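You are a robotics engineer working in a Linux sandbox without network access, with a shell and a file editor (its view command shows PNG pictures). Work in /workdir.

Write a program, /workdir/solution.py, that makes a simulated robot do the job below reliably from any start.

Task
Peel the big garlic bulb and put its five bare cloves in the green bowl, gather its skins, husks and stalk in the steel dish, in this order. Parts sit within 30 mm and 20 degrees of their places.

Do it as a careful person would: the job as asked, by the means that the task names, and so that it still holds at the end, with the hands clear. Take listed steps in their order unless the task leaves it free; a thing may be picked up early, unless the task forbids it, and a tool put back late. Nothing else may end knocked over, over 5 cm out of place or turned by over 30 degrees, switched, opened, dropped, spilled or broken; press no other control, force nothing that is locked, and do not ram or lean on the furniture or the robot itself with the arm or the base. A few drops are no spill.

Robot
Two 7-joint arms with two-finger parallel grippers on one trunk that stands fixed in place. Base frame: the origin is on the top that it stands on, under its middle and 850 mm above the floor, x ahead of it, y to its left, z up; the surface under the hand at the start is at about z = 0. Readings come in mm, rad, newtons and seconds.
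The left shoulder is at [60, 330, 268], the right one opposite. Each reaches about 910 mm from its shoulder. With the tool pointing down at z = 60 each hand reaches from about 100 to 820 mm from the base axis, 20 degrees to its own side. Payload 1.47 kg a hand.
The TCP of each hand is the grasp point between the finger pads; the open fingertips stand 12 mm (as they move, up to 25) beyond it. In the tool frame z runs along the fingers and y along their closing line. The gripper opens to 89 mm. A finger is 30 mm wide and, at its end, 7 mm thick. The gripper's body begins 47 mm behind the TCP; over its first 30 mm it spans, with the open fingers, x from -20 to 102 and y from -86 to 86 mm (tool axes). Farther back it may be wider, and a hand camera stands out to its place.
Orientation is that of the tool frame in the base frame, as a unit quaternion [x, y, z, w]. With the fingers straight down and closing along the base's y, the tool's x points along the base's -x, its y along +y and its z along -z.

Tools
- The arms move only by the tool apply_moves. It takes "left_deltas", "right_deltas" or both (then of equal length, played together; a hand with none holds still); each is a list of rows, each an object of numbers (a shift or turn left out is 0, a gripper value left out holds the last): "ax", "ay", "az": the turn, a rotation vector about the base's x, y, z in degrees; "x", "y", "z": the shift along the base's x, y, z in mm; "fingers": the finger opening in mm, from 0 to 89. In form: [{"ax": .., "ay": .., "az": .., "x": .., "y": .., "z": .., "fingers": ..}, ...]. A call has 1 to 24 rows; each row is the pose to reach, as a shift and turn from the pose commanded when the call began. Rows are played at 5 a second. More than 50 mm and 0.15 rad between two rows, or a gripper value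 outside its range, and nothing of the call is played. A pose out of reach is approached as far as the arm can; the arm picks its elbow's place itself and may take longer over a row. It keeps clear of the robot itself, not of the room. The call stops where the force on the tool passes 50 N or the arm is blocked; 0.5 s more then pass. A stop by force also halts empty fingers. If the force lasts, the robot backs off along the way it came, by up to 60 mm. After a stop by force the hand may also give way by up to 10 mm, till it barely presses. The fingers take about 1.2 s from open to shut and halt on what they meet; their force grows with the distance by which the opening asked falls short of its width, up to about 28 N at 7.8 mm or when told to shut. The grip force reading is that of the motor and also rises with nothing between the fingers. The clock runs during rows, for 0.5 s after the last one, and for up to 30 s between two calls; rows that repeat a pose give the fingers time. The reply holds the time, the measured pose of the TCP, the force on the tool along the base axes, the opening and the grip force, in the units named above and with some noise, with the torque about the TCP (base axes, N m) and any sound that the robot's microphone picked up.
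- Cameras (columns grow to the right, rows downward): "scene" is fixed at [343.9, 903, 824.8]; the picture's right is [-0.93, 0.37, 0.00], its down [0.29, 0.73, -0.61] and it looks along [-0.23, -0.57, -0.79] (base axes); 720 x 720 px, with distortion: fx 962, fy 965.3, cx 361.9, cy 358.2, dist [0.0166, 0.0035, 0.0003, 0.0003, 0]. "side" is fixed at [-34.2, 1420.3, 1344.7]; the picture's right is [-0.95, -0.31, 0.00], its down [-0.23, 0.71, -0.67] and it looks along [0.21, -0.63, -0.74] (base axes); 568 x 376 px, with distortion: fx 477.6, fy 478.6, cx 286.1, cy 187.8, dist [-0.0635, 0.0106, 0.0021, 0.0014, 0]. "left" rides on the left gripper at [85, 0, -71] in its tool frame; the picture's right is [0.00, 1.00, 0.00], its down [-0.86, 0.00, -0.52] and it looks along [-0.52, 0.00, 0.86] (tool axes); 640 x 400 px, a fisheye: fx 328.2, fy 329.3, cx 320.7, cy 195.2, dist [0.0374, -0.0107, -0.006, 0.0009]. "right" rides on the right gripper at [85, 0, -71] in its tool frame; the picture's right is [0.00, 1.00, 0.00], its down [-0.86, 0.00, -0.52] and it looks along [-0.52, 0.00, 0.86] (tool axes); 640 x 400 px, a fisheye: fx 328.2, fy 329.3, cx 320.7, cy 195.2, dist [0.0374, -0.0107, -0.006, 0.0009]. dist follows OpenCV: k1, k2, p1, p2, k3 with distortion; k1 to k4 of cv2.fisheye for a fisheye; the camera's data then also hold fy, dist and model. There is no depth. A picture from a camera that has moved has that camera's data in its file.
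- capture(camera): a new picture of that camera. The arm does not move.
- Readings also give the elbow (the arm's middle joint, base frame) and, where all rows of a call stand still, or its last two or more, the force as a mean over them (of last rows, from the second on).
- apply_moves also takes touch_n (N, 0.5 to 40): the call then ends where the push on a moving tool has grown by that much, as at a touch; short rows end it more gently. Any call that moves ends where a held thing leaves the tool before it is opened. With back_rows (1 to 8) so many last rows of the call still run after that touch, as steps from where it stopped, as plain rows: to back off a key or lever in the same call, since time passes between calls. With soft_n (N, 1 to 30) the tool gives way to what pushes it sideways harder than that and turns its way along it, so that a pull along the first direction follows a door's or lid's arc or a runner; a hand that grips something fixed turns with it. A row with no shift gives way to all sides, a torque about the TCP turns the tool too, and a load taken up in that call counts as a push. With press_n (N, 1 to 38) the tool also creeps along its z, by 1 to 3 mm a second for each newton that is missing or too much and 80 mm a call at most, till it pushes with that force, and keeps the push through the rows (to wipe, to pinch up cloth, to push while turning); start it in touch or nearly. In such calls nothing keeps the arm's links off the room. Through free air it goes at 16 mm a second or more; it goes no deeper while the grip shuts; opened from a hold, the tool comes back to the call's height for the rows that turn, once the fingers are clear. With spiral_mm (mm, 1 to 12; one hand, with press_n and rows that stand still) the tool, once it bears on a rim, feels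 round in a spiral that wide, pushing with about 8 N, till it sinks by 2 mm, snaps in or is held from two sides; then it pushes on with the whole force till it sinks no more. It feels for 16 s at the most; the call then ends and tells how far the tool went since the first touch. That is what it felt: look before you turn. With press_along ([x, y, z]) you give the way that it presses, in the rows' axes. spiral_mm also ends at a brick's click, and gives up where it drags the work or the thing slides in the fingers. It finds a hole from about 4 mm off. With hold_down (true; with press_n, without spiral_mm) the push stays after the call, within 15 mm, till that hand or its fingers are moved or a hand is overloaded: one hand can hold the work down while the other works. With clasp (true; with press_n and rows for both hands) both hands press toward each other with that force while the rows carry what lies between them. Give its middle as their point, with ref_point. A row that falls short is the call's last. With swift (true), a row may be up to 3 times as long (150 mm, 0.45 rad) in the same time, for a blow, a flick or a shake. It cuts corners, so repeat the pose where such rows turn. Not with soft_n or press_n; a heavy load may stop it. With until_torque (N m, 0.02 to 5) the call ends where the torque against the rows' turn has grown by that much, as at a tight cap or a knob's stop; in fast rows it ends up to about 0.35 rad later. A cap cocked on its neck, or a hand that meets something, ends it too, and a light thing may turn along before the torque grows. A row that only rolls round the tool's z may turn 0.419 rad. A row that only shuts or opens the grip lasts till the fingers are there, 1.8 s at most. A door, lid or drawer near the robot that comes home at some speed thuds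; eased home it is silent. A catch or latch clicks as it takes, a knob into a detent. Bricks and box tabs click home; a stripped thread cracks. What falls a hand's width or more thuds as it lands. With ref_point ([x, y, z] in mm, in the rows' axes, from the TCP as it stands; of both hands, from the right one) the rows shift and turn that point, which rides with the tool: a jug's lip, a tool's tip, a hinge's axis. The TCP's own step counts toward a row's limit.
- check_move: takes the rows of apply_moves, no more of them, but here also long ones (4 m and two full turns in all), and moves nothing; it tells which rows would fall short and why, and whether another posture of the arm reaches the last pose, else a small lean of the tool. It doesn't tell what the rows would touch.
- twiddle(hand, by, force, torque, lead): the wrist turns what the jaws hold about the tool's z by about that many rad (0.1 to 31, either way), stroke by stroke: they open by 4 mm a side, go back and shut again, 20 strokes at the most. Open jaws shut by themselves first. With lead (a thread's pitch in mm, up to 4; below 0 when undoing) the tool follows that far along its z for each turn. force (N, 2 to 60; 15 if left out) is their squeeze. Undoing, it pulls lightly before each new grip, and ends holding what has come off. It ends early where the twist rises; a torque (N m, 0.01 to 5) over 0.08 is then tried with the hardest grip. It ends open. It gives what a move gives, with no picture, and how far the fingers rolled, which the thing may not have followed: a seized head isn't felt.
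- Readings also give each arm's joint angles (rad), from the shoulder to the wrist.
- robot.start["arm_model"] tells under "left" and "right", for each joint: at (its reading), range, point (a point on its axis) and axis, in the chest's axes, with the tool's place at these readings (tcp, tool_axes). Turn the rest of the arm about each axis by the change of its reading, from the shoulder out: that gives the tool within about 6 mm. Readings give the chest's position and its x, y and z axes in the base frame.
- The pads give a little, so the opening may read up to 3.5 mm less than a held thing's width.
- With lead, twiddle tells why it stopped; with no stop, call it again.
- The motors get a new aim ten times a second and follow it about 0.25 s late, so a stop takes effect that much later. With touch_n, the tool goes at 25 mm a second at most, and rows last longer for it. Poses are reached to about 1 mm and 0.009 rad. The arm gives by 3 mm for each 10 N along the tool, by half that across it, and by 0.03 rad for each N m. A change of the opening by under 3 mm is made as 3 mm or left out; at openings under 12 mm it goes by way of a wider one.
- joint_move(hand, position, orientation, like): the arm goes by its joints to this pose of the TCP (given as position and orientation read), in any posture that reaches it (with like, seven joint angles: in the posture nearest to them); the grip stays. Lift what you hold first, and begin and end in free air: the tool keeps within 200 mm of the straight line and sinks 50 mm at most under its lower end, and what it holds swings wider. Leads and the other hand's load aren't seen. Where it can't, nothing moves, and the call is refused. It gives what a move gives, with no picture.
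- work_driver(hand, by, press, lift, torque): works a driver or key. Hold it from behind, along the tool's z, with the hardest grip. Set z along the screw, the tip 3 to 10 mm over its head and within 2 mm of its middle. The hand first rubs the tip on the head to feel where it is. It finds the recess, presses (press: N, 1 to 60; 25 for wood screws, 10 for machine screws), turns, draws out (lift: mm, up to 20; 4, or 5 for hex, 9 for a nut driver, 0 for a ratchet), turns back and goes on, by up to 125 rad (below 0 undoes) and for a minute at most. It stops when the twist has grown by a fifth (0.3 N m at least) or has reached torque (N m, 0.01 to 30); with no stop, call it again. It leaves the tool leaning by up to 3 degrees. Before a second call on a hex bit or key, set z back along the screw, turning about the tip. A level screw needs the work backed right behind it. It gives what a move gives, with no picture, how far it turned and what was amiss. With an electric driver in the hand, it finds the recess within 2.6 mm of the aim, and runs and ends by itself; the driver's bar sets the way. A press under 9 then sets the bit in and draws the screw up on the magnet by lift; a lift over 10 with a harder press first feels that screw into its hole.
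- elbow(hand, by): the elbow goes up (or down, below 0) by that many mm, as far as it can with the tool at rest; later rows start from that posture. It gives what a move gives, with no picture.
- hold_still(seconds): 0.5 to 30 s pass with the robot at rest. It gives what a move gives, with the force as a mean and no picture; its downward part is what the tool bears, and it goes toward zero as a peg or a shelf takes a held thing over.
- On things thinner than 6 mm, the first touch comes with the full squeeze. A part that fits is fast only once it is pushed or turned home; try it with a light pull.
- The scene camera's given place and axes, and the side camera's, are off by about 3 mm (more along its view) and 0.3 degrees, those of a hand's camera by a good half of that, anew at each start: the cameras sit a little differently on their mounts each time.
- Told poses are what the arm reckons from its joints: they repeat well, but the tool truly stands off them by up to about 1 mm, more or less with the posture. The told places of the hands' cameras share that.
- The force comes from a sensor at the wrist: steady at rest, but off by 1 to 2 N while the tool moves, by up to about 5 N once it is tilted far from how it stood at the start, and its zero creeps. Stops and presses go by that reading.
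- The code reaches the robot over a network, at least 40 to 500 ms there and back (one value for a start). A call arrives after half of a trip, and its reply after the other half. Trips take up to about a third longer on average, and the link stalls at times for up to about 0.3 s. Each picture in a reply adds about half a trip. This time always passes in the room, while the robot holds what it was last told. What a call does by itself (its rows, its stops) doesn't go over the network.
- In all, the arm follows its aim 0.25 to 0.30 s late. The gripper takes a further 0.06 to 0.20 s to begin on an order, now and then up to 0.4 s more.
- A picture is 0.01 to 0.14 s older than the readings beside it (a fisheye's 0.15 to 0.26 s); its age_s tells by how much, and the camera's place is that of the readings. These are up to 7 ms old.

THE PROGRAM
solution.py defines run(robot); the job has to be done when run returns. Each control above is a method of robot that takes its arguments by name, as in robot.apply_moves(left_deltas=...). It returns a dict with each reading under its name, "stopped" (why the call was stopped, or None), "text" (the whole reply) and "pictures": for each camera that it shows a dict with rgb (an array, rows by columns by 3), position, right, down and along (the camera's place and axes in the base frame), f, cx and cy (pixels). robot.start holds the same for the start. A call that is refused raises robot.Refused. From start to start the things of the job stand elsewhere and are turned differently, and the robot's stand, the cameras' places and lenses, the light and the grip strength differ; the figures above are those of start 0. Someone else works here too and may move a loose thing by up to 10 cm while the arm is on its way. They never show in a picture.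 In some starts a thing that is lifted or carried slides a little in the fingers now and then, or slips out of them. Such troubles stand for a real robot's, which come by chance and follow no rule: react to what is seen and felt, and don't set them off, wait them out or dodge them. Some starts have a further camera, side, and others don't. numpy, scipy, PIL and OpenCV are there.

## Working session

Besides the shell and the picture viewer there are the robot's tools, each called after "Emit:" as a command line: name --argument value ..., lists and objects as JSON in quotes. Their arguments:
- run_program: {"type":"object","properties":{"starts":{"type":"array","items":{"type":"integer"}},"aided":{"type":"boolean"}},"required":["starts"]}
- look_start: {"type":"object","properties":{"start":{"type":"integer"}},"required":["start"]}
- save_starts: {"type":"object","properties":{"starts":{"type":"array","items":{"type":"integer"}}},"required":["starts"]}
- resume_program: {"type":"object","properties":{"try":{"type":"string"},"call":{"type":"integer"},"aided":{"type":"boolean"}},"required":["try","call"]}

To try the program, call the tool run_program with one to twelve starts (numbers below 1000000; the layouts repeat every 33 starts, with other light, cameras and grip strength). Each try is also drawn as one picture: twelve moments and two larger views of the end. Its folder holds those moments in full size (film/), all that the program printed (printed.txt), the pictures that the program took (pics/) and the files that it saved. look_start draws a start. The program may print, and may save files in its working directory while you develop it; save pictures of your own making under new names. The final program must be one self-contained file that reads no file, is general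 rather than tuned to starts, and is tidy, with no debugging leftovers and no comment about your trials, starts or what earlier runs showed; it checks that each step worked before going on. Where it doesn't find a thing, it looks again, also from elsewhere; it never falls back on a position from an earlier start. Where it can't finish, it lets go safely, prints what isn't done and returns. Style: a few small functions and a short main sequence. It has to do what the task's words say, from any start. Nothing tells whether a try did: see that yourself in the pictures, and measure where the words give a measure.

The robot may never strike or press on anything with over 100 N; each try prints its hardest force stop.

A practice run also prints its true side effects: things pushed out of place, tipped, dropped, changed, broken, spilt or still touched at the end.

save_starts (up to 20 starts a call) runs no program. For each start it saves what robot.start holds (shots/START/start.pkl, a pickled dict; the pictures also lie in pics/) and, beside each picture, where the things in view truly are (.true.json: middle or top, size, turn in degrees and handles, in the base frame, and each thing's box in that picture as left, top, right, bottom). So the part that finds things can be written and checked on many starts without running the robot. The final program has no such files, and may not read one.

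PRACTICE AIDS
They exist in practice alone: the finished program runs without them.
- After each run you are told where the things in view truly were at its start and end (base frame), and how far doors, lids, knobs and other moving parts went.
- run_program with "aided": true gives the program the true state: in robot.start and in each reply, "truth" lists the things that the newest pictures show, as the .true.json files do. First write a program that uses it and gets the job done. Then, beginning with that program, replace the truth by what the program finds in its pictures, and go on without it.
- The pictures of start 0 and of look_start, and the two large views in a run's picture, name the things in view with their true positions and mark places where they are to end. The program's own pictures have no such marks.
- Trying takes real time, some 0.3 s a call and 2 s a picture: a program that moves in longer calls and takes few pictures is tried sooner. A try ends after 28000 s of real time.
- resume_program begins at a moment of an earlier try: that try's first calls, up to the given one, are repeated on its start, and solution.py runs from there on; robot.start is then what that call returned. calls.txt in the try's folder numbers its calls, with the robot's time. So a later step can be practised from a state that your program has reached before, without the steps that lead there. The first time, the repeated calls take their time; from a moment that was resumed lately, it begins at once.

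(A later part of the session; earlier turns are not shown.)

```bash
cd /workdir; cat src/f_peel.py
```

```text
# ---------------------------------------------------------------- peeling

Tab = namedtuple("Tab", "radius height slope width opening lay_height")
PINCHES = {"skin": Tab(25.5, 49, 25, 19, 29, 48), "husk": Tab(11.3, 59, 0, 9, 15, 30)}


def tab_pose(tab):
    """The fingertips at a tab that stands toward the bulb's x, pointing inward, the camera at the root's side."""
    z = -(np.cos(np.radians(tab.slope)) * X + np.sin(np.radians(tab.slope)) * Z)
    return pose([tab.radius, 0, tab.height] - z * tip_reach(tab.width), np.column_stack([np.cross(z, Y), -Y, z]))


class Bulb:
    """The bulb in the holder's fingers, and the pieces left on it."""

    def __init__(self, counter, holder, standing):
        self.counter, self.holder = counter, holder
        self.puller, = (arm for arm in counter.arms if arm is not holder)
        self.hold = np.linalg.inv(holder.measured()) @ standing
        self.mismatch = np.zeros(3)
        self.aside = (400, 2000 * self.puller.side, 0)
        self.left = {kind: list(angles) for kind, angles in ANGLES.items()}
        places = [np.array([350.0, y, 112]) for y in sorted(range(-100, 101, 20), key=abs)]
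        place = max(places, key=lambda p: min(counter.outside("bowl", p), counter.outside("dish", p), 90))
        self.work = pose(place) @ turn(-30 * holder.side * X) @ pose(-26 * Z) @ turn(-90 * holder.side * Z)

    def frame(self):
        if not self.holder.holds():
            raise GiveUp("the bulb has slipped out of the fingers")
        return pose(self.mismatch) @ self.holder.measured() @ self.hold

    def tug(self):
        """The force between the two hands."""
        return (self.puller.read("contact_force") - self.holder.read("contact_force")) / 2

    def regrip(self, height):
        """Stand the bulb on the counter, loosen the fingers and take the stalk straight from above, that far up."""
        hand, lean = self.holder, np.linalg.inv(self.hold)
        self.puller.park()
        stands = (pose(spot - ROOT * Z) @ turn((hand.bearing(spot) - azimuth(lean[:3, 0])) * Z) @ lean
                  for spot in self.counter.spots("bulb", hand, (350, 150 * hand.side, 0)))
        goal = self.counter.clearest((carry(goal, hand_points(20)), goal) for goal in stands)
        hand.travel(pose(16 * Z) @ goal)
        hand.line(pose(-6 * Z) @ goal, step=3, touch_n=2)
        standing = self.frame()
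        log('regrip', hand.readings['clock'], standing[:3, 3], DEV['gap'])  #DEV
        standing[2, 3] = -ROOT
        hand.grip(18)
        hand.line(downward(carry(standing, height * Z), azimuth(goal[:3, 0])), step=8, rest=1)
        hand.grip(0)
        self.hold = np.linalg.inv(hand.measured()) @ standing
        self.hold[1, 3] = 0
        hand.shift(60 * Z, step=15)

    def face(self, angle, toward):
        """Roll the bulb till that side of it faces that way."""
        axes = self.holder.aim[:3, :3]
        self.holder.roll(wrap(azimuth(toward @ axes) - azimuth(self.frame()[:3, :3] @ heading(angle) @ axes)))

    def present(self, angle, tab):
        """Hold that side of the bulb before the puller, which stands ready for such a tab."""
        ready = tab_pose(tab) @ pose(-45 * Z)
        posts = {self.holder: downward(self.hold[2, 3] * Z, 90 * self.holder.side), self.puller: ready}
        for arm in sorted(posts, key=lambda arm: arm.aim[2, 3]):
            away = np.linalg.inv(self.work @ posts[arm]) @ arm.aim
            if np.linalg.norm(away[:3, 3]) > (8 if arm is self.holder else 45) or away[2, 2] < 0.88:
                arm.travel(self.work @ posts[arm])
        self.face(angle, self.work[:3, 0])
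        self.puller.line(self.frame() @ turn(angle * Z) @ ready, rest=1)

    def shot(self, arm):
        DEV['extra'] = dict(hold=self.hold, left={k: list(v) for k, v in self.left.items()}, holder=self.holder.name, mismatch=self.mismatch.copy())  #DEV
        return arm.look(), self.holder.measured()

    def fit(self, shots, doubts):
        """Correct the bulb's pose in the fingers; with more doubts also the cameras' places and the arms' mismatch."""
        def parts(unknowns):
            shift, vector, *offsets = np.r_[unknowns, np.zeros(15 - len(unknowns))].reshape(5, 3)
            return self.hold @ pose(shift) @ turn(vector, 87 * Z), *offsets

        def place(unknowns, shot):
            (view, hand), (hold, own, other, mismatch) = shot, parts(unknowns)
            error = -own @ view.axes if view.arm is self.holder else self.mismatch + mismatch - other @ view.axes
            return pose(error) @ hand @ hold

        unknowns, quality = fit_outlines(shots, bulb_points(self.left), place, np.array(doubts, float))
        log('   fit', unknowns, quality)  #DEV
        self.hold, own, other, mismatch = parts(unknowns)
        self.holder.camera_offset += own
        self.puller.camera_offset += other
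        self.mismatch += mismatch
        return quality

    def calibrate(self):
        DEV['tag'] = 'cal'  #DEV
        shots = []
        for angle, roll in ((0, -60), (90, 0), (180, 60), (270, 0)):
            self.present(angle + 20, PINCHES["skin"])
            self.puller.line(self.puller.aim @ turn(roll * Z))
            shots += [self.shot(arm) for arm in (self.puller, self.holder)[:1 if roll else 2]]
        self.fit(shots, [2, 2, 2, 3, 3, 6] + [2.5] * 6 + [0.7] * 3)

    def sight(self, angle, tab):
        """Present that side, and see how the bulb sits in the fingers now."""
        self.present(angle, tab)
        self.fit([self.shot(arm) for arm in (self.puller, self.holder)], [1.5, 1.5, 1.5, 3, 3, 3])

    def bears(self, kind, angle):
        """Look whether a piece is still on: a skin hides the purple, a husk shows it, a clove stands out in cream."""
        def shows(measure, radius, aside=0):
            self.present(angle + aside, PINCHES["skin"])
            belly = carry(self.frame() @ turn(angle * Z), np.mgrid[radius - 3:radius + 4, -6:7:2, 20:28].reshape(3, -1).T)
            share = plan([self.shot(self.puller)[0]], belly[None], measure).mean()
            DEV['shares'] = DEV.get('shares', []) + [(angle, round(float(share), 2))]  #DEV
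            return share > 0.3

        DEV['tag'] = 'bears-%s-%d' % (kind, angle)  #DEV
        if kind == "clove":
            return all(shows(cream, 18, aside) for aside in (80, -80, -30, 30))
        return shows(purple, 24) == (kind == "husk")


def take_bulb(counter):
    """Pick the bulb up by its stalk, leaving the hand at the dish's side free for the peel."""
    def rank(arm):
        return arm.distance(counter.place("bulb")) > FAR + 50, -arm.distance(counter.place("dish"))

    for _ in range(4):
        hand, other = sorted(counter.arms, key=rank)
        other.park()
        hand.grip(36)
        counter.boards.append(counter.place("bulb"))
        standing = bulb_pose(counter.locate(hand, "bulb"), counter.poses["bulb"])
        dev_bulb(standing)  #DEV
        goal = hand.over(carry(standing, 78 * Z))
        hand.travel(pose(35 * Z) @ goal)
        if hand.line(goal, step=5, rest=1, touch_n=4) and 6 < hand.grip(0) < 14:
            bulb = Bulb(counter, hand, standing)
            hand.shift(60 * Z, step=15)
            if hand.holds():
                counter.boards.append(standing[:3, 3])
                return bulb
        hand.grip(36)
    raise GiveUp("the bulb's stalk can't be gripped")


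def follows(bulb, outward, zero):
    """Whether the pinched piece comes along. The pull is kept too weak to break a clove off."""
    for distance in (0.5, 0.35, 0.35, 0.35, 0.35, 0.5, 0.6, 0.8):
        bulb.puller.shift(distance * outward, rest=1)
        DEV['t'] += ' %.1f' % ((zero - bulb.tug()) @ outward)  #DEV
        if (zero - bulb.tug()) @ outward > 0.7:
            return False
    return True


def clamp(bulb, angle):
    """Squeeze a husk's shoulder and the root together: that seats a husk or a clove that is half loose."""
    hand, ready = bulb.puller, bulb.puller.aim
    hand.grip(46)
    bulb.holder.shift(60 * Z)
    frame = bulb.frame() @ turn(angle * Z)
    goal = frame @ pose([5.5, 0, 24.5]) @ turn(-68 * Y) @ pose(-tip_reach(31) * Z) @ turn(90 * hand.side * Z)
    hand.line(goal @ pose(-45 * Z))
    hand.line(goal, step=8, rest=1)
    zero = bulb.tug()  #DEV
    hand.grip(0)
    hand.shift(0 * Z, rest=3)
    DEV['t'] += ' CLAMP g%.1f %s %s' % (hand.gap(), np.round((bulb.tug() - zero) @ frame[:3, :3], 1), heard())  #DEV
    DEV['tag'] = 'clamp'; hand.look()  #DEV
    hand.grip(46)
    hand.line(goal @ pose(-45 * Z), step=15)
    hand.line(ready)
    bulb.holder.shift(-60 * Z)
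    DEV['t'] += ' o' + heard()  #DEV


def came_along(bulb, angle, frame):
    """Whether a clove sits in the husk that has been drawn out; the holder's camera looks into it."""
    inside = carry(pose(45 * frame[:3, 0]) @ frame, np.mgrid[12:19, -3:4:2, 19:29].reshape(3, -1).T)
    camera = azimuth(np.linalg.inv(bulb.hold)[:3, 0])
    bulb.face(camera - 115 * np.sign(wrap(camera - angle)), frame[:3, 0])
    DEV['tag'] = 'inside'; DEV['extra'] = inside  #DEV
    view = bulb.holder.look()
    DEV['t'] += ' cream %.2f purple %.2f' % (plan([view], inside[None], cream).mean(), plan([view], inside[None], purple).mean())  #DEV
    return plan([view], inside[None], cream).mean() > 0.06


def put_back(bulb, angle):
    """Set a husk with its clove back on the root."""
    hand, tab = bulb.puller, PINCHES["husk"]
    bulb.face(angle, bulb.work[:3, 0])
    frame = bulb.frame() @ turn(angle * Z)
    zero = bulb.tug()  #DEV
    for place in ([8, 0, 3], [0, 0, 3], [0, 0, -3], [0, 0, 1]):
        hand.line(frame @ pose(place) @ tab_pose(tab), step=8 if place[0] else 2, rest=1)
        DEV['t'] += ' %s%s' % (np.round((bulb.tug() - zero) @ frame[:3, :3], 1), heard())  #DEV
    reseat(bulb, "husk", angle)


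def pinch_off(bulb, tab, frame, aside):
    """Pinch a tab off centre, which jolts its piece loose, and draw that out. False if it hasn't come free."""
    hand, here = bulb.puller, frame @ pose(aside * Y) @ tab_pose(tab)
    hand.grip(tab.opening)
    hand.line(here, step=8, rest=2)
    zero = bulb.tug()
    hand.grip(0)
    DEV['t'] += ' | g%.1f%s v%.1f' % (hand.gap(), heard(), (bulb.tug() - zero) @ frame[:3, 1])  #DEV
    if hand.holds() and not follows(bulb, frame[:3, 0], zero):
        DEV['t'] += heard()  #DEV
        hand.line(here)
        return False
    hand.line(frame @ pose(45 * X) @ tab_pose(tab), step=15)
    return True


def reseat(bulb, kind, angle):
    """Let go of a piece that has not come free and press it home, so that the next pinch can jolt it again."""
    hand, tab, frame = bulb.puller, PINCHES[kind], bulb.frame() @ turn(angle * Z)
    if kind == "skin":
        hand.line(frame @ pose(-3.5 * Z) @ tab_pose(tab), rest=1)
        hand.line(frame @ tab_pose(tab))
    DEV['t'] += ' B' + heard()  #DEV
    hand.grip(tab.opening)
    DEV['t'] += ' o' + heard()  #DEV
    hand.line(frame @ tab_pose(tab) @ pose(-45 * Z), step=15)
    if kind == "husk":
        clamp(bulb, angle)


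def lay_down(bulb, kind):
    """Lay a piece that hangs by its tab on the counter, hollow side down."""
    hand, counter, tab = bulb.puller, bulb.counter, PINCHES[kind]
    middle = carry(np.linalg.inv(tab_pose(tab)), 35 * Z)
    if not hand.holds():
        counter.note(kind, hand.lost_at)
        return

    def lay(spot, side):
        goal = downward(spot + tab.lay_height * Z, hand.bearing(spot) + side) @ turn(tab.slope * Y)
        return spot, pose((spot - carry(goal, middle)) * (X + Y)) @ goal

    points = hand_points(tab.opening + 8)
    lays = (lay(spot, side) for spot in counter.spots(kind, hand, bulb.aside) for side in (0, 50, -50, 100, -100))
    spot, goal = counter.clearest((carry(goal, points), (spot, goal)) for spot, goal in lays if hand.reaches(goal))
    if hand.side * (spot[1] - bulb.work[1, 3]) < 260:
        bulb.holder.park()
    hand.travel(pose(16 * Z) @ goal)
    if hand.holds():
        hand.line(pose(-8 * Z) @ goal, step=4, touch_n=1.5)
    log('   lay', kind, spot[:2], DEV['gap'], hand.holds(), hand.aim[2, 3], hand.readings['clock'])  #DEV
    counter.note(kind, spot if hand.holds() else hand.lost_at)
    hand.grip(tab.opening + 8)
    hand.shift(60 * Z)


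def pull_off(bulb, kind, angle):
    """Take a skin or a husk off by its tab, and lay it down."""
    tab, hand = PINCHES[kind], bulb.puller
    for aside in (1.5, -1.5, 1.5, -1.5):
        DEV['tag'] = 'aim-%s-%d' % (kind, angle); DEV['t'] = ''  #DEV
        bulb.sight(angle, tab)
        frame = bulb.frame() @ turn(angle * Z)
        if not pinch_off(bulb, tab, frame, aside):
            reseat(bulb, kind, angle)
        elif hand.holds() and kind == "husk" and came_along(bulb, angle, frame):
            put_back(bulb, angle)
        else:
            log(kind, angle, DEV['t'], hand.holds(), heard(), dev_state(bulb))  #DEV
            bulb.left[kind].remove(angle)
            lay_down(bulb, kind)
            return
        log(kind, angle, DEV['t'], 'AGAIN', heard(), dev_state(bulb))  #DEV


def tip_down(bulb, kind, angle, contact, beyond=0):
    """Tilt the bulb with that side down, and lower it till the contact point meets the counter at a free spot.
    Returns the spot, where the piece will lie."""
    hand, counter = bulb.holder, bulb.counter
    lean, contact = turn(-52 * hand.side * X), carry(turn(angle * Z), contact)
    lying = lean @ turn((90 * hand.side - angle) * Z)
    lying = pose(-carry(lying, contact) - beyond * hand.side * Y) @ lying
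    grasp = lying @ np.linalg.inv(bulb.hold)
    points = np.vstack([carry(grasp, hand_points(30)), carry(lying, bulb_points(bulb.left)[::40])])
    spots = counter.spots(kind, hand, bulb.aside, lambda spot: hand.reaches(pose(spot) @ grasp))
    spot = counter.clearest((points + spot, spot) for spot in spots)
    bulb.puller.park()
    hand.travel(aloft(pose(spot + grasp[:3, 3]) @ lean @ downward(0 * Z, 0)))
    bulb.face(angle, hand.side * lean[:3, 1])
    hand.shift(spot - beyond * hand.side * Y + 8 * Z - carry(bulb.frame(), contact), step=25, rest=1)
    hand.sounds = ""
    hand.shift(-11.5 * Z, step=2, touch_n=1.5)
    DEV['t'] = '%s %d at %s gap %.0f touch %.1f' % (kind, angle, spot[:2], DEV['gap'], carry(bulb.frame(), contact)[2])  #DEV
    return spot


def press_off(bulb, kind, angle):
    """Press a clove against the counter till it snaps off the root, and lift the bulb away from it."""
    hand = bulb.holder
    spot = tip_down(bulb, kind, angle, (24, 0, 19.5))
    hand.shift(0 * Z, rest=2)
    zero, pushes = hand.read("contact_force")[2], [0]
    while "pop" not in hand.sounds and max(pushes) - 2 < pushes[-1] < 10 and len(pushes) < 7:
        hand.shift(carry(turn(-25 * hand.side * X), -1.3 * Z), rest=1)
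        pushes.append(hand.read("contact_force")[2] - zero)
        DEV['t'] += ' %.1f%s' % (pushes[-1], hand.sounds)  #DEV
    hand.shift(carry(turn(-52 * hand.side * X), [0, -25 * hand.side, -3]), step=4)
    bulb.left[kind].remove(angle)
    bulb.counter.note(kind, spot, angle)
    hand.shift(60 * Z)
    log(DEV['t'], heard(), hand.readings['clock'])  #DEV


def strip(bulb, kind, take_off):
    """Take all pieces of a kind off, and see that they are gone."""
    for _ in range(4):
        for angle in list(bulb.left[kind]):
            take_off(bulb, kind, angle)
        DEV['shares'] = []; DEV['tag'] = 'sight'  #DEV
        bulb.sight(0, PINCHES["skin"])
        bulb.left[kind] = [angle for angle in ANGLES[kind] if bulb.bears(kind, angle)]
        log('inspect', kind, DEV['shares'], bulb.left[kind])  #DEV
        bulb.counter.loose = [piece for piece in bulb.counter.loose if piece.origin not in bulb.left[kind]]
        if not bulb.left[kind]:
            return
    raise GiveUp(f"a {kind} doesn't come off")


def lay_stalk(bulb):
    hand = bulb.holder
    spot = tip_down(bulb, "stalk", azimuth(-np.linalg.inv(bulb.hold)[:3, 0]), (9, 0, 9), beyond=44)
    log(DEV['t'])  #DEV
    hand.grip(30)
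    bulb.counter.note("stalk", spot)
    hand.shift(-50 * hand.aim[:3, 2], step=15)
```

```bash
cd /workdir; cat src/g_main.py; cat src/e_room.py
```

```text
# ---------------------------------------------------------------- gathering

DISH_SPOTS = [(-45, 0, 0), (45, 0, 0), (0, -35, 0), (0, 35, 0), (-50, 35, 0), (50, -35, 0), (50, 35, 0), (-10, -10, 0)]


def choose_grasp(counter, arm, piece, failed):
    """The opening and the pose to grip a lying piece from above: where it is narrowest, the fingertips just over
    the counter or the board, and not closing along a direction that has just failed."""
    def grasp(side):
        closing = arm.bearing(piece.place) + side + 90
        spread = (piece.points - piece.place) @ heading(closing)
        opening = min(np.ptp(spread) + 20, 89)
        goal = arm.over(piece.place + heading(closing) * (spread.min() + spread.max()) / 2, side)
        hand = carry(goal, np.vstack([hand_points(opening), hand_points(18)]))
        on_board = (apart(hand[hand[:, 2] < BOARD_HEIGHT, None], counter.wood) < 5).any()
        lift = 1.5 + BOARD_HEIGHT * on_board - hand[:, 2].min()
        tried = any(abs(wrap(closing - angle, 180)) < 20 for angle in failed[-2:])
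        return (tried, lift / 4 + spread.std()), opening, pose(lift * Z) @ goal

    grasps = sorted(map(grasp, range(-150, 151, 15)), key=lambda grasp: grasp[0])[:8]
    return counter.clearest(((carry(goal, hand_points(opening)), (opening, goal)) for _, opening, goal in grasps), piece)


def pick_up(arm, opening, goal):
    arm.grip(opening)
    arm.travel(pose(35 * Z) @ goal)
    landed = arm.line(goal, step=5, touch_n=3) or arm.aim[2, 3] < goal[2, 3] + 10
    DEV['t'] = 'pick %s %s open %.0f clear %.0f z %.1f' % (DEV['kind'], arm.name, opening, DEV['gap'], arm.measured()[2, 3])  #DEV
    if landed and arm.grip(0) > 3 and arm.shift(20 * Z, step=8, rest=1) and arm.holds():
        log(DEV['t'], 'gap', arm.gap())  #DEV
        arm.shift(40 * Z)
        return True
    log(DEV['t'], 'FAILED gap', arm.gap(), heard())  #DEV
    arm.grip(opening)
    arm.shift(40 * Z)
    return False


def release(arm, goal):
    """Let the held piece down to that pose and go up again. Returns where it left the fingers, or None if it clings."""
    arm.travel(pose(35 * Z) @ goal)
    if arm.holds():
        arm.line(goal, step=5, touch_n=2)
    place = arm.read("position") if arm.holds() else arm.lost_at
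    log('   put', arm.holds(), DEV['gap'], arm.measured()[:3, 3], arm.readings['clock'])  #DEV
    arm.grip(arm.gap() + 14)
    arm.shift(60 * Z)
    return place if arm.grip(0) < 3 else None


def put_in(counter, arm, kind):
    """Release the held piece in its vessel, just above what is already there."""
    vessel = VESSELS[kind]
    counter.locate(arm, vessel)
    number = sum(counter.gathered[other] for other in VESSELS if VESSELS[other] == vessel)
    spot = np.array(DISH_SPOTS[number % len(DISH_SPOTS)]) if vessel == "dish" else 12 * heading(144 * number)
    points = np.vstack([hand_points(arm.gap() + 14), block((-RADII[kind] - 12, -10, 0), (RADII[kind] + 12, 10, 22))])
    goals = (arm.over(carry(counter.poses[vessel], share * spot + 45 * Z), side)
             for share in (1, 0.6, 0) for side in (0, 30, -30, 60, -60, 90, -90, 130, -130))
    return release(arm, counter.clearest((carry(goal, points), goal) for goal in goals))


def put_down(counter, arm, kind):
    """Release the held piece on a free spot of the counter."""
    goals = (arm.over(spot + 4 * Z, side) for spot in counter.spots(kind, arm, arm.read("position")) for side in (0, 90, -90))
    return release(arm, counter.clearest((carry(goal, hand_points(arm.gap() + 14)), goal) for goal in goals))


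def wipe_off(counter, arm, kind):
    """Rub a piece that clings to a finger off on the counter. Returns where."""
    for tilt in (35, -35, 35, -35):
        spots = counter.spots(kind, arm, arm.read("position"))
        goals = (arm.over(spot + 9 * Z, side) @ turn(tilt * Y, 25 * Z) for spot in spots for side in (0, 90, -90))
        goal = counter.clearest((carry(goal, hand_points(89)), goal) for goal in goals if arm.reaches(goal))
        arm.grip(45)
        arm.travel(pose(35 * Z) @ goal)
        arm.line(goal, step=5, touch_n=8)
        for stroke in (20, -40):
            arm.shift(stroke * goal[:3, 1], step=8)
        arm.shift(60 * Z)
        log('   wipe', tilt, heard())  #DEV
        if arm.grip(0) < 3:
            return carry(goal, 25 * Z)
    raise GiveUp(f"a {kind} clings to a finger")


def fetch(counter, wanted):
    """Take a piece from the counter to its vessel, or to where the other arm can do that."""
    kind, vessel = wanted.kind, counter.place(VESSELS[wanted.kind])
    arm = counter.free_arm(wanted.place, vessel)
    piece = counter.look_for(arm, wanted)
    if piece is None:
        return
    DEV['kind'] = kind  #DEV
    opening, goal = choose_grasp(counter, arm, piece, wanted.failed)
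    counter.loose = [other for other in counter.loose if other is not piece]
    if pick_up(arm, opening, goal):
        place = (put_in if arm.distance(vessel) < FAR else put_down)(counter, arm, kind)
        counter.note(kind, wipe_off(counter, arm, kind) if place is None else place)
    else:
        counter.loose.append(piece._replace(failed=(*wanted.failed, azimuth(goal[:3, 1]))))


def gather(counter, kinds):
    """Fetch all pieces of these kinds, till a survey shows none left. Missing ones are sought from other vantages."""
    def lying():
        return [piece for piece in counter.loose if piece.kind in kinds]

    for vantages in VANTAGES:
        for _ in range(20):
            if lying():
                fetch(counter, min(lying(), key=lambda piece: (piece.kind != "clove", len(piece.failed))))
        counter.take_stock(vantages)
        if not lying() and not any(counter.missing(kind) for kind in kinds):
            return
    if lying():
        raise GiveUp(f"a {lying()[0].kind} can't be picked up")


def let_go(counter, arm):
    """Set down whatever the hand holds, and get it out of the way."""
    with suppress(GiveUp):
        if arm.holds():
            spot = counter.spots("bulb", arm, arm.read("position"))[0]
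            arm.travel(arm.over(spot + 120 * Z))
            arm.line(arm.over(spot + 3 * Z), step=5, touch_n=2)
            arm.grip(arm.gap() + 20)
        arm.park()


def run(robot):
    readings = dict(robot.start)
    counter = Counter([Arm(robot, name, readings) for name in ("left", "right")])
    try:
        views = counter.search("bulb", "bowl", "dish")
        counter.foreign = [piece for piece in counter.strays(views, WHOLE) if apart(piece.place, counter.place("bulb")) > 60]
        log('foreign', [(p.kind, np.round(p.place[:2]).tolist()) for p in counter.foreign])  #DEV
        bulb = take_bulb(counter)
        bulb.regrip(103)
        bulb.calibrate()
        strip(bulb, "skin", pull_off)
        strip(bulb, "husk", pull_off)
        bulb.regrip(82)
        bulb.sight(0, PINCHES["skin"])
        strip(bulb, "clove", press_off)
        lay_stalk(bulb)
        gather(counter, ["clove"])
        gather(counter, ["clove", "skin", "husk", "stalk"])
        log('DONE', readings['clock'], 'elbow', DEV['elbow'])  #DEV
    except GiveUp as reason:
        log('GIVEUP', reason, readings['clock'])  #DEV
        print(f"Not done: {reason}.")
        for arm in sorted(counter.arms, key=Arm.holds):
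            let_go(counter, arm)
    for kind in filter(counter.missing, COUNTS):
        print(f"Not known to be in the {VESSELS[kind]}: {counter.missing(kind)} {kind}(s).")
# ---------------------------------------------------------------- the counter and the room on it

FINDERS = {"bulb": find_bulb, "bowl": find_bowl, "dish": find_dish}
COUNTS = {"clove": 5, "skin": 2, "husk": 5, "stalk": 1}
VESSELS = {"clove": "bowl", "skin": "dish", "husk": "dish", "stalk": "dish"}
RADII = {"clove": 20, "skin": 33, "husk": 25, "stalk": 44, "bulb": 32}
VANTAGES = ([(350, 400, 330), (350, 130, 330)], [(290, 560, 380), (370, 260, 400)], [(220, 620, 300), (330, 60, 280)])
WHOLE = patch(np.array([260, 0, 0]), 330, 760)


def block(low, high):
    return np.mgrid[tuple(slice(a, b, 1j * ((b - a) // 10 + 2)) for a, b in zip(low, high))].reshape(3, -1).T


def hand_points(opening):
    """Points that fill the fingers, the gripper's body and its camera, in the tool's frame."""
    half, tip = opening / 2, tip_reach(opening)
    finger = np.vstack([block((-15, half, tip - 11), (15, half + 7, tip)), block((-15, half, -22), (15, half + 14, tip - 11)),
                        block((-15, half, -47), (15, half + 45, -22))])
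    return np.vstack([finger, finger * (1, -1, 1), block((-22, -52, -125), (22, 52, -47)),
                      block((-56, -30, -122), (-32, 30, -85)), block((22, -22, -102), (108, 22, -68))])


def disc(centre, radius):
    return patch(centre, radius, radius)[ring(0, radius)]


def apart(a, b):
    return np.linalg.norm((a - b)[..., :2], axis=-1)


def views_over(arm, place):
    """Hover over a place and look from one side after another; yields the views so far, from the second on."""
    views = []
    for side in (60, -60, -150, 150):
        arm.travel(aloft(arm.over(place * (X + Y), side) @ pose(-175 * Z)))
        views.append(arm.look())
        if len(views) > 1:
            yield views


class Counter:
    """What stands and lies on the counter."""

    def __init__(self, arms):
        self.arms = arms
        self.poses, self.boards, self.loose, self.foreign = {}, [], [], []
        self.wood = np.zeros((0, 3))
        self.gathered = dict.fromkeys(VESSELS, 0)

    def place(self, name):
        return self.poses[name][:3, 3]

    def free_arm(self, place, toward=None):
        """The arm nearest to a place, with the other one out of its way. For a thing that is to go toward another
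        place, an arm that reaches it well and is nearer to that one is preferred."""
        def rank(arm):
            well = toward is not None and NEAR - 15 < arm.distance(place) < FAR + 50
            return not well, arm.distance(toward if well else place)

        arm, other = sorted(self.arms, key=rank)
        other.park()
        return arm

    def survey(self, vantages):
        views = []
        for arm in sorted(self.arms, key=lambda arm: -arm.side * arm.aim[1, 3]):
            arm.park()
        for arm in self.arms:
            for x, y, z in vantages:
                arm.travel(downward([x, y * arm.side, z], 0) @ turn(5 * Y))
                views.append(arm.look())
            arm.park()
        return views

    def search(self, *names):
        """Find these things anywhere, from other vantages if need be. Returns the views that showed them."""
        DEV['tag'] = 'survey'  #DEV
        for vantages in VANTAGES:
            views = self.survey(vantages)
            found = {name: FINDERS[name](views, WHOLE) for name in names}
            log('search', {k: None if v is None else np.round(v[:2, 3]).tolist() for k, v in found.items()})  #DEV
            if all(frame is not None for frame in found.values()):
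                self.poses.update(found)
                return views
        raise GiveUp("the " + " and the ".join(name for name in names if found[name] is None) + " can't be seen")

    def locate(self, arm, name):
        """Find a thing again from right above, following it if it has been moved. Returns the views."""
        for _ in range(4):
            DEV['tag'] = name  #DEV
            last = self.place(name)
            for views in views_over(arm, last):
                found = FINDERS[name](views, patch(last, 240, 240))
                dev_found(name, found, last)  #DEV
                if found is not None:
                    self.poses[name] = found
                    break
            else:
                self.search(name)
            if found is not None and apart(found[:3, 3], last) < 25:
                return views
        raise GiveUp(f"the {name} doesn't stay in one place")

    def outside(self, name, points):
        """How far points lie outside the rim of the bowl or the dish."""
        if name == "bowl":
            return apart(points, self.place(name)) - BOWL_RADIUS
        return dish_distance(carry(np.linalg.inv(self.poses[name]), points))

    def spots(self, kind, arm, toward, usable=lambda spot: True):
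        """Places where that arm can put such a thing down: the roomy ones first, and of those the nearest to a point."""
        spots = np.array([(x, y, 0.0) for y in range(-480, 481, 10) for x in range(160, 401, 10)])
        spots = spots[np.argsort(apart(spots, np.array(toward)))]
        vessel = self.place(VESSELS.get(kind, "bulb"))
        fetcher = min(self.arms, key=lambda other: other.distance(vessel))
        reach = [apart(spots, other.base) > NEAR + 20 for other in self.arms]
        reach += [apart(spots, other.base) < FAR for other in (arm, fetcher)]
        spots = np.array(list(filter(usable, spots[np.all(reach, axis=0)])))
        room = [self.outside(name, spots) - 22 for name in ("bowl", "dish")]
        room += [apart(spots, board) - BOARD_RADIUS for board in self.boards]
        room += [apart(spots, piece.place) - RADII[piece.kind] for piece in self.loose + self.foreign]
        room = np.minimum(np.min(room, axis=0) - RADII[kind], 18)
        return spots[np.argsort(-room, kind="stable")][:max((room > 0).sum(), 50)]

    def clearest(self, choices, target=None):
        """Of (points, answer) pairs, the first answer whose points keep well clear of everything, else the best.
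        A piece to be gripped is no obstacle, nor is the board that it may lie on."""
        rims = {name: patch(self.place(name), 130, 130) for name in ("bowl", "dish")}
        things = [(rims[name][abs(self.outside(name, rims[name])) < 1], height)
                  for name, height in (("bowl", BOWL_HEIGHT), ("dish", DISH_HEIGHT))]
        things += [(disc(board, BOARD_RADIUS), BOARD_HEIGHT) for board in self.boards if target is None]
        things += [(piece.points, 28) for piece in self.loose + self.foreign if piece is not target]
        tree = spatial.cKDTree(np.vstack([points + z * Z for points, height in things for z in range(height, 0, -10)]))
        best = -np.inf, None
        for points, answer in choices:
            low = points[points[:, 2] < 90]
            gap = min(tree.query(low, distance_upper_bound=20)[0].min(initial=20), (FRONT + 125 - points[:, 0].max()) / 2 + 5)
            best = max(best, (gap, answer), key=lambda pair: pair[0])
            if gap > 10:
                break
        DEV['gap'] = best[0]  #DEV
        return best[1]

    def note(self, kind, place, origin=None):
        """A piece has left the fingers over that place."""
        if self.outside(VESSELS[kind], place) < -15:
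            self.gathered[kind] += 1
        else:
            self.loose.append(Piece(kind, place * (X + Y), disc(place, RADII[kind] // 2 * 2), origin))

    def missing(self, kind):
        return max(COUNTS[kind] - self.gathered[kind], 0)

    def knows(self, piece):
        return any(other.kind == piece.kind and apart(other.place, piece.place) < 25 for other in self.loose)

    def strays(self, views, grid):
        """The pieces that the views show outside the vessels and that were not there at the start."""
        return [piece for piece in find_pieces(views, grid)
                if 0 < piece.place[0] < 480 and min(self.outside(name, piece.place) for name in ("bowl", "dish")) > 0
                and min(arm.distance(piece.place) for arm in self.arms) > 80 and apart(piece.place, 0) > 130
                and all(apart(piece.place, other.place) > 30 for other in self.foreign)]

    def look_for(self, arm, wanted):
        """Look closely where a piece should lie and note what lies about. Returns it, if it is there."""
        DEV['tag'] = 'piece'  #DEV
        grid = patch(wanted.place, 140, 140)
        for views in views_over(arm, wanted.place):
            seen = self.strays(views, grid)
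            if any(piece.kind == wanted.kind and apart(piece.place, wanted.place) < 30 for piece in seen):
                break
        dev_pieces(wanted, seen)  #DEV
        self.wood = grid[ndimage.binary_opening(plan(views, grid + BOARD_HEIGHT * Z, wooden) > 0.4, ring(0, 6))]
        self.loose = [piece for piece in self.loose if apart(piece.place, wanted.place) > 30]
        found = None
        for piece in sorted(seen, key=lambda piece: apart(piece.place, wanted.place)):
            if found is None and piece.kind == wanted.kind and apart(piece.place, wanted.place) < 30:
                found = whole_skin(views, piece.place) if piece.kind == "skin" else piece
                self.loose.append(found)
            elif not self.knows(piece):
                self.loose.append(piece)
        return found

    def take_stock(self, vantages):
        """Survey the counter, and look closely at whatever lies there unaccounted for."""
        DEV['tag'] = 'stock'  #DEV
        views = self.survey(vantages)
        for name in ("bowl", "dish"):
            found = FINDERS[name](views, patch(self.place(name), 240, 240))
            if found is None or apart(found[:3, 3], self.place(name)) > 25:
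                log('   stock: vessel', name, None if found is None else found[:2, 3])  #DEV
                self.locate(self.free_arm(self.place(name)), name)
        for piece in self.strays(views, WHOLE):
            near = abs(piece.place[1]) < 480 or min(self.outside(name, piece.place) for name in ("bowl", "dish")) < 80
            if near and not self.knows(piece):
                self.look_for(self.free_arm(piece.place), piece)
        log('stock', [(p.kind, np.round(p.place[:2]).tolist()) for p in self.loose], self.gathered)  #DEV
```

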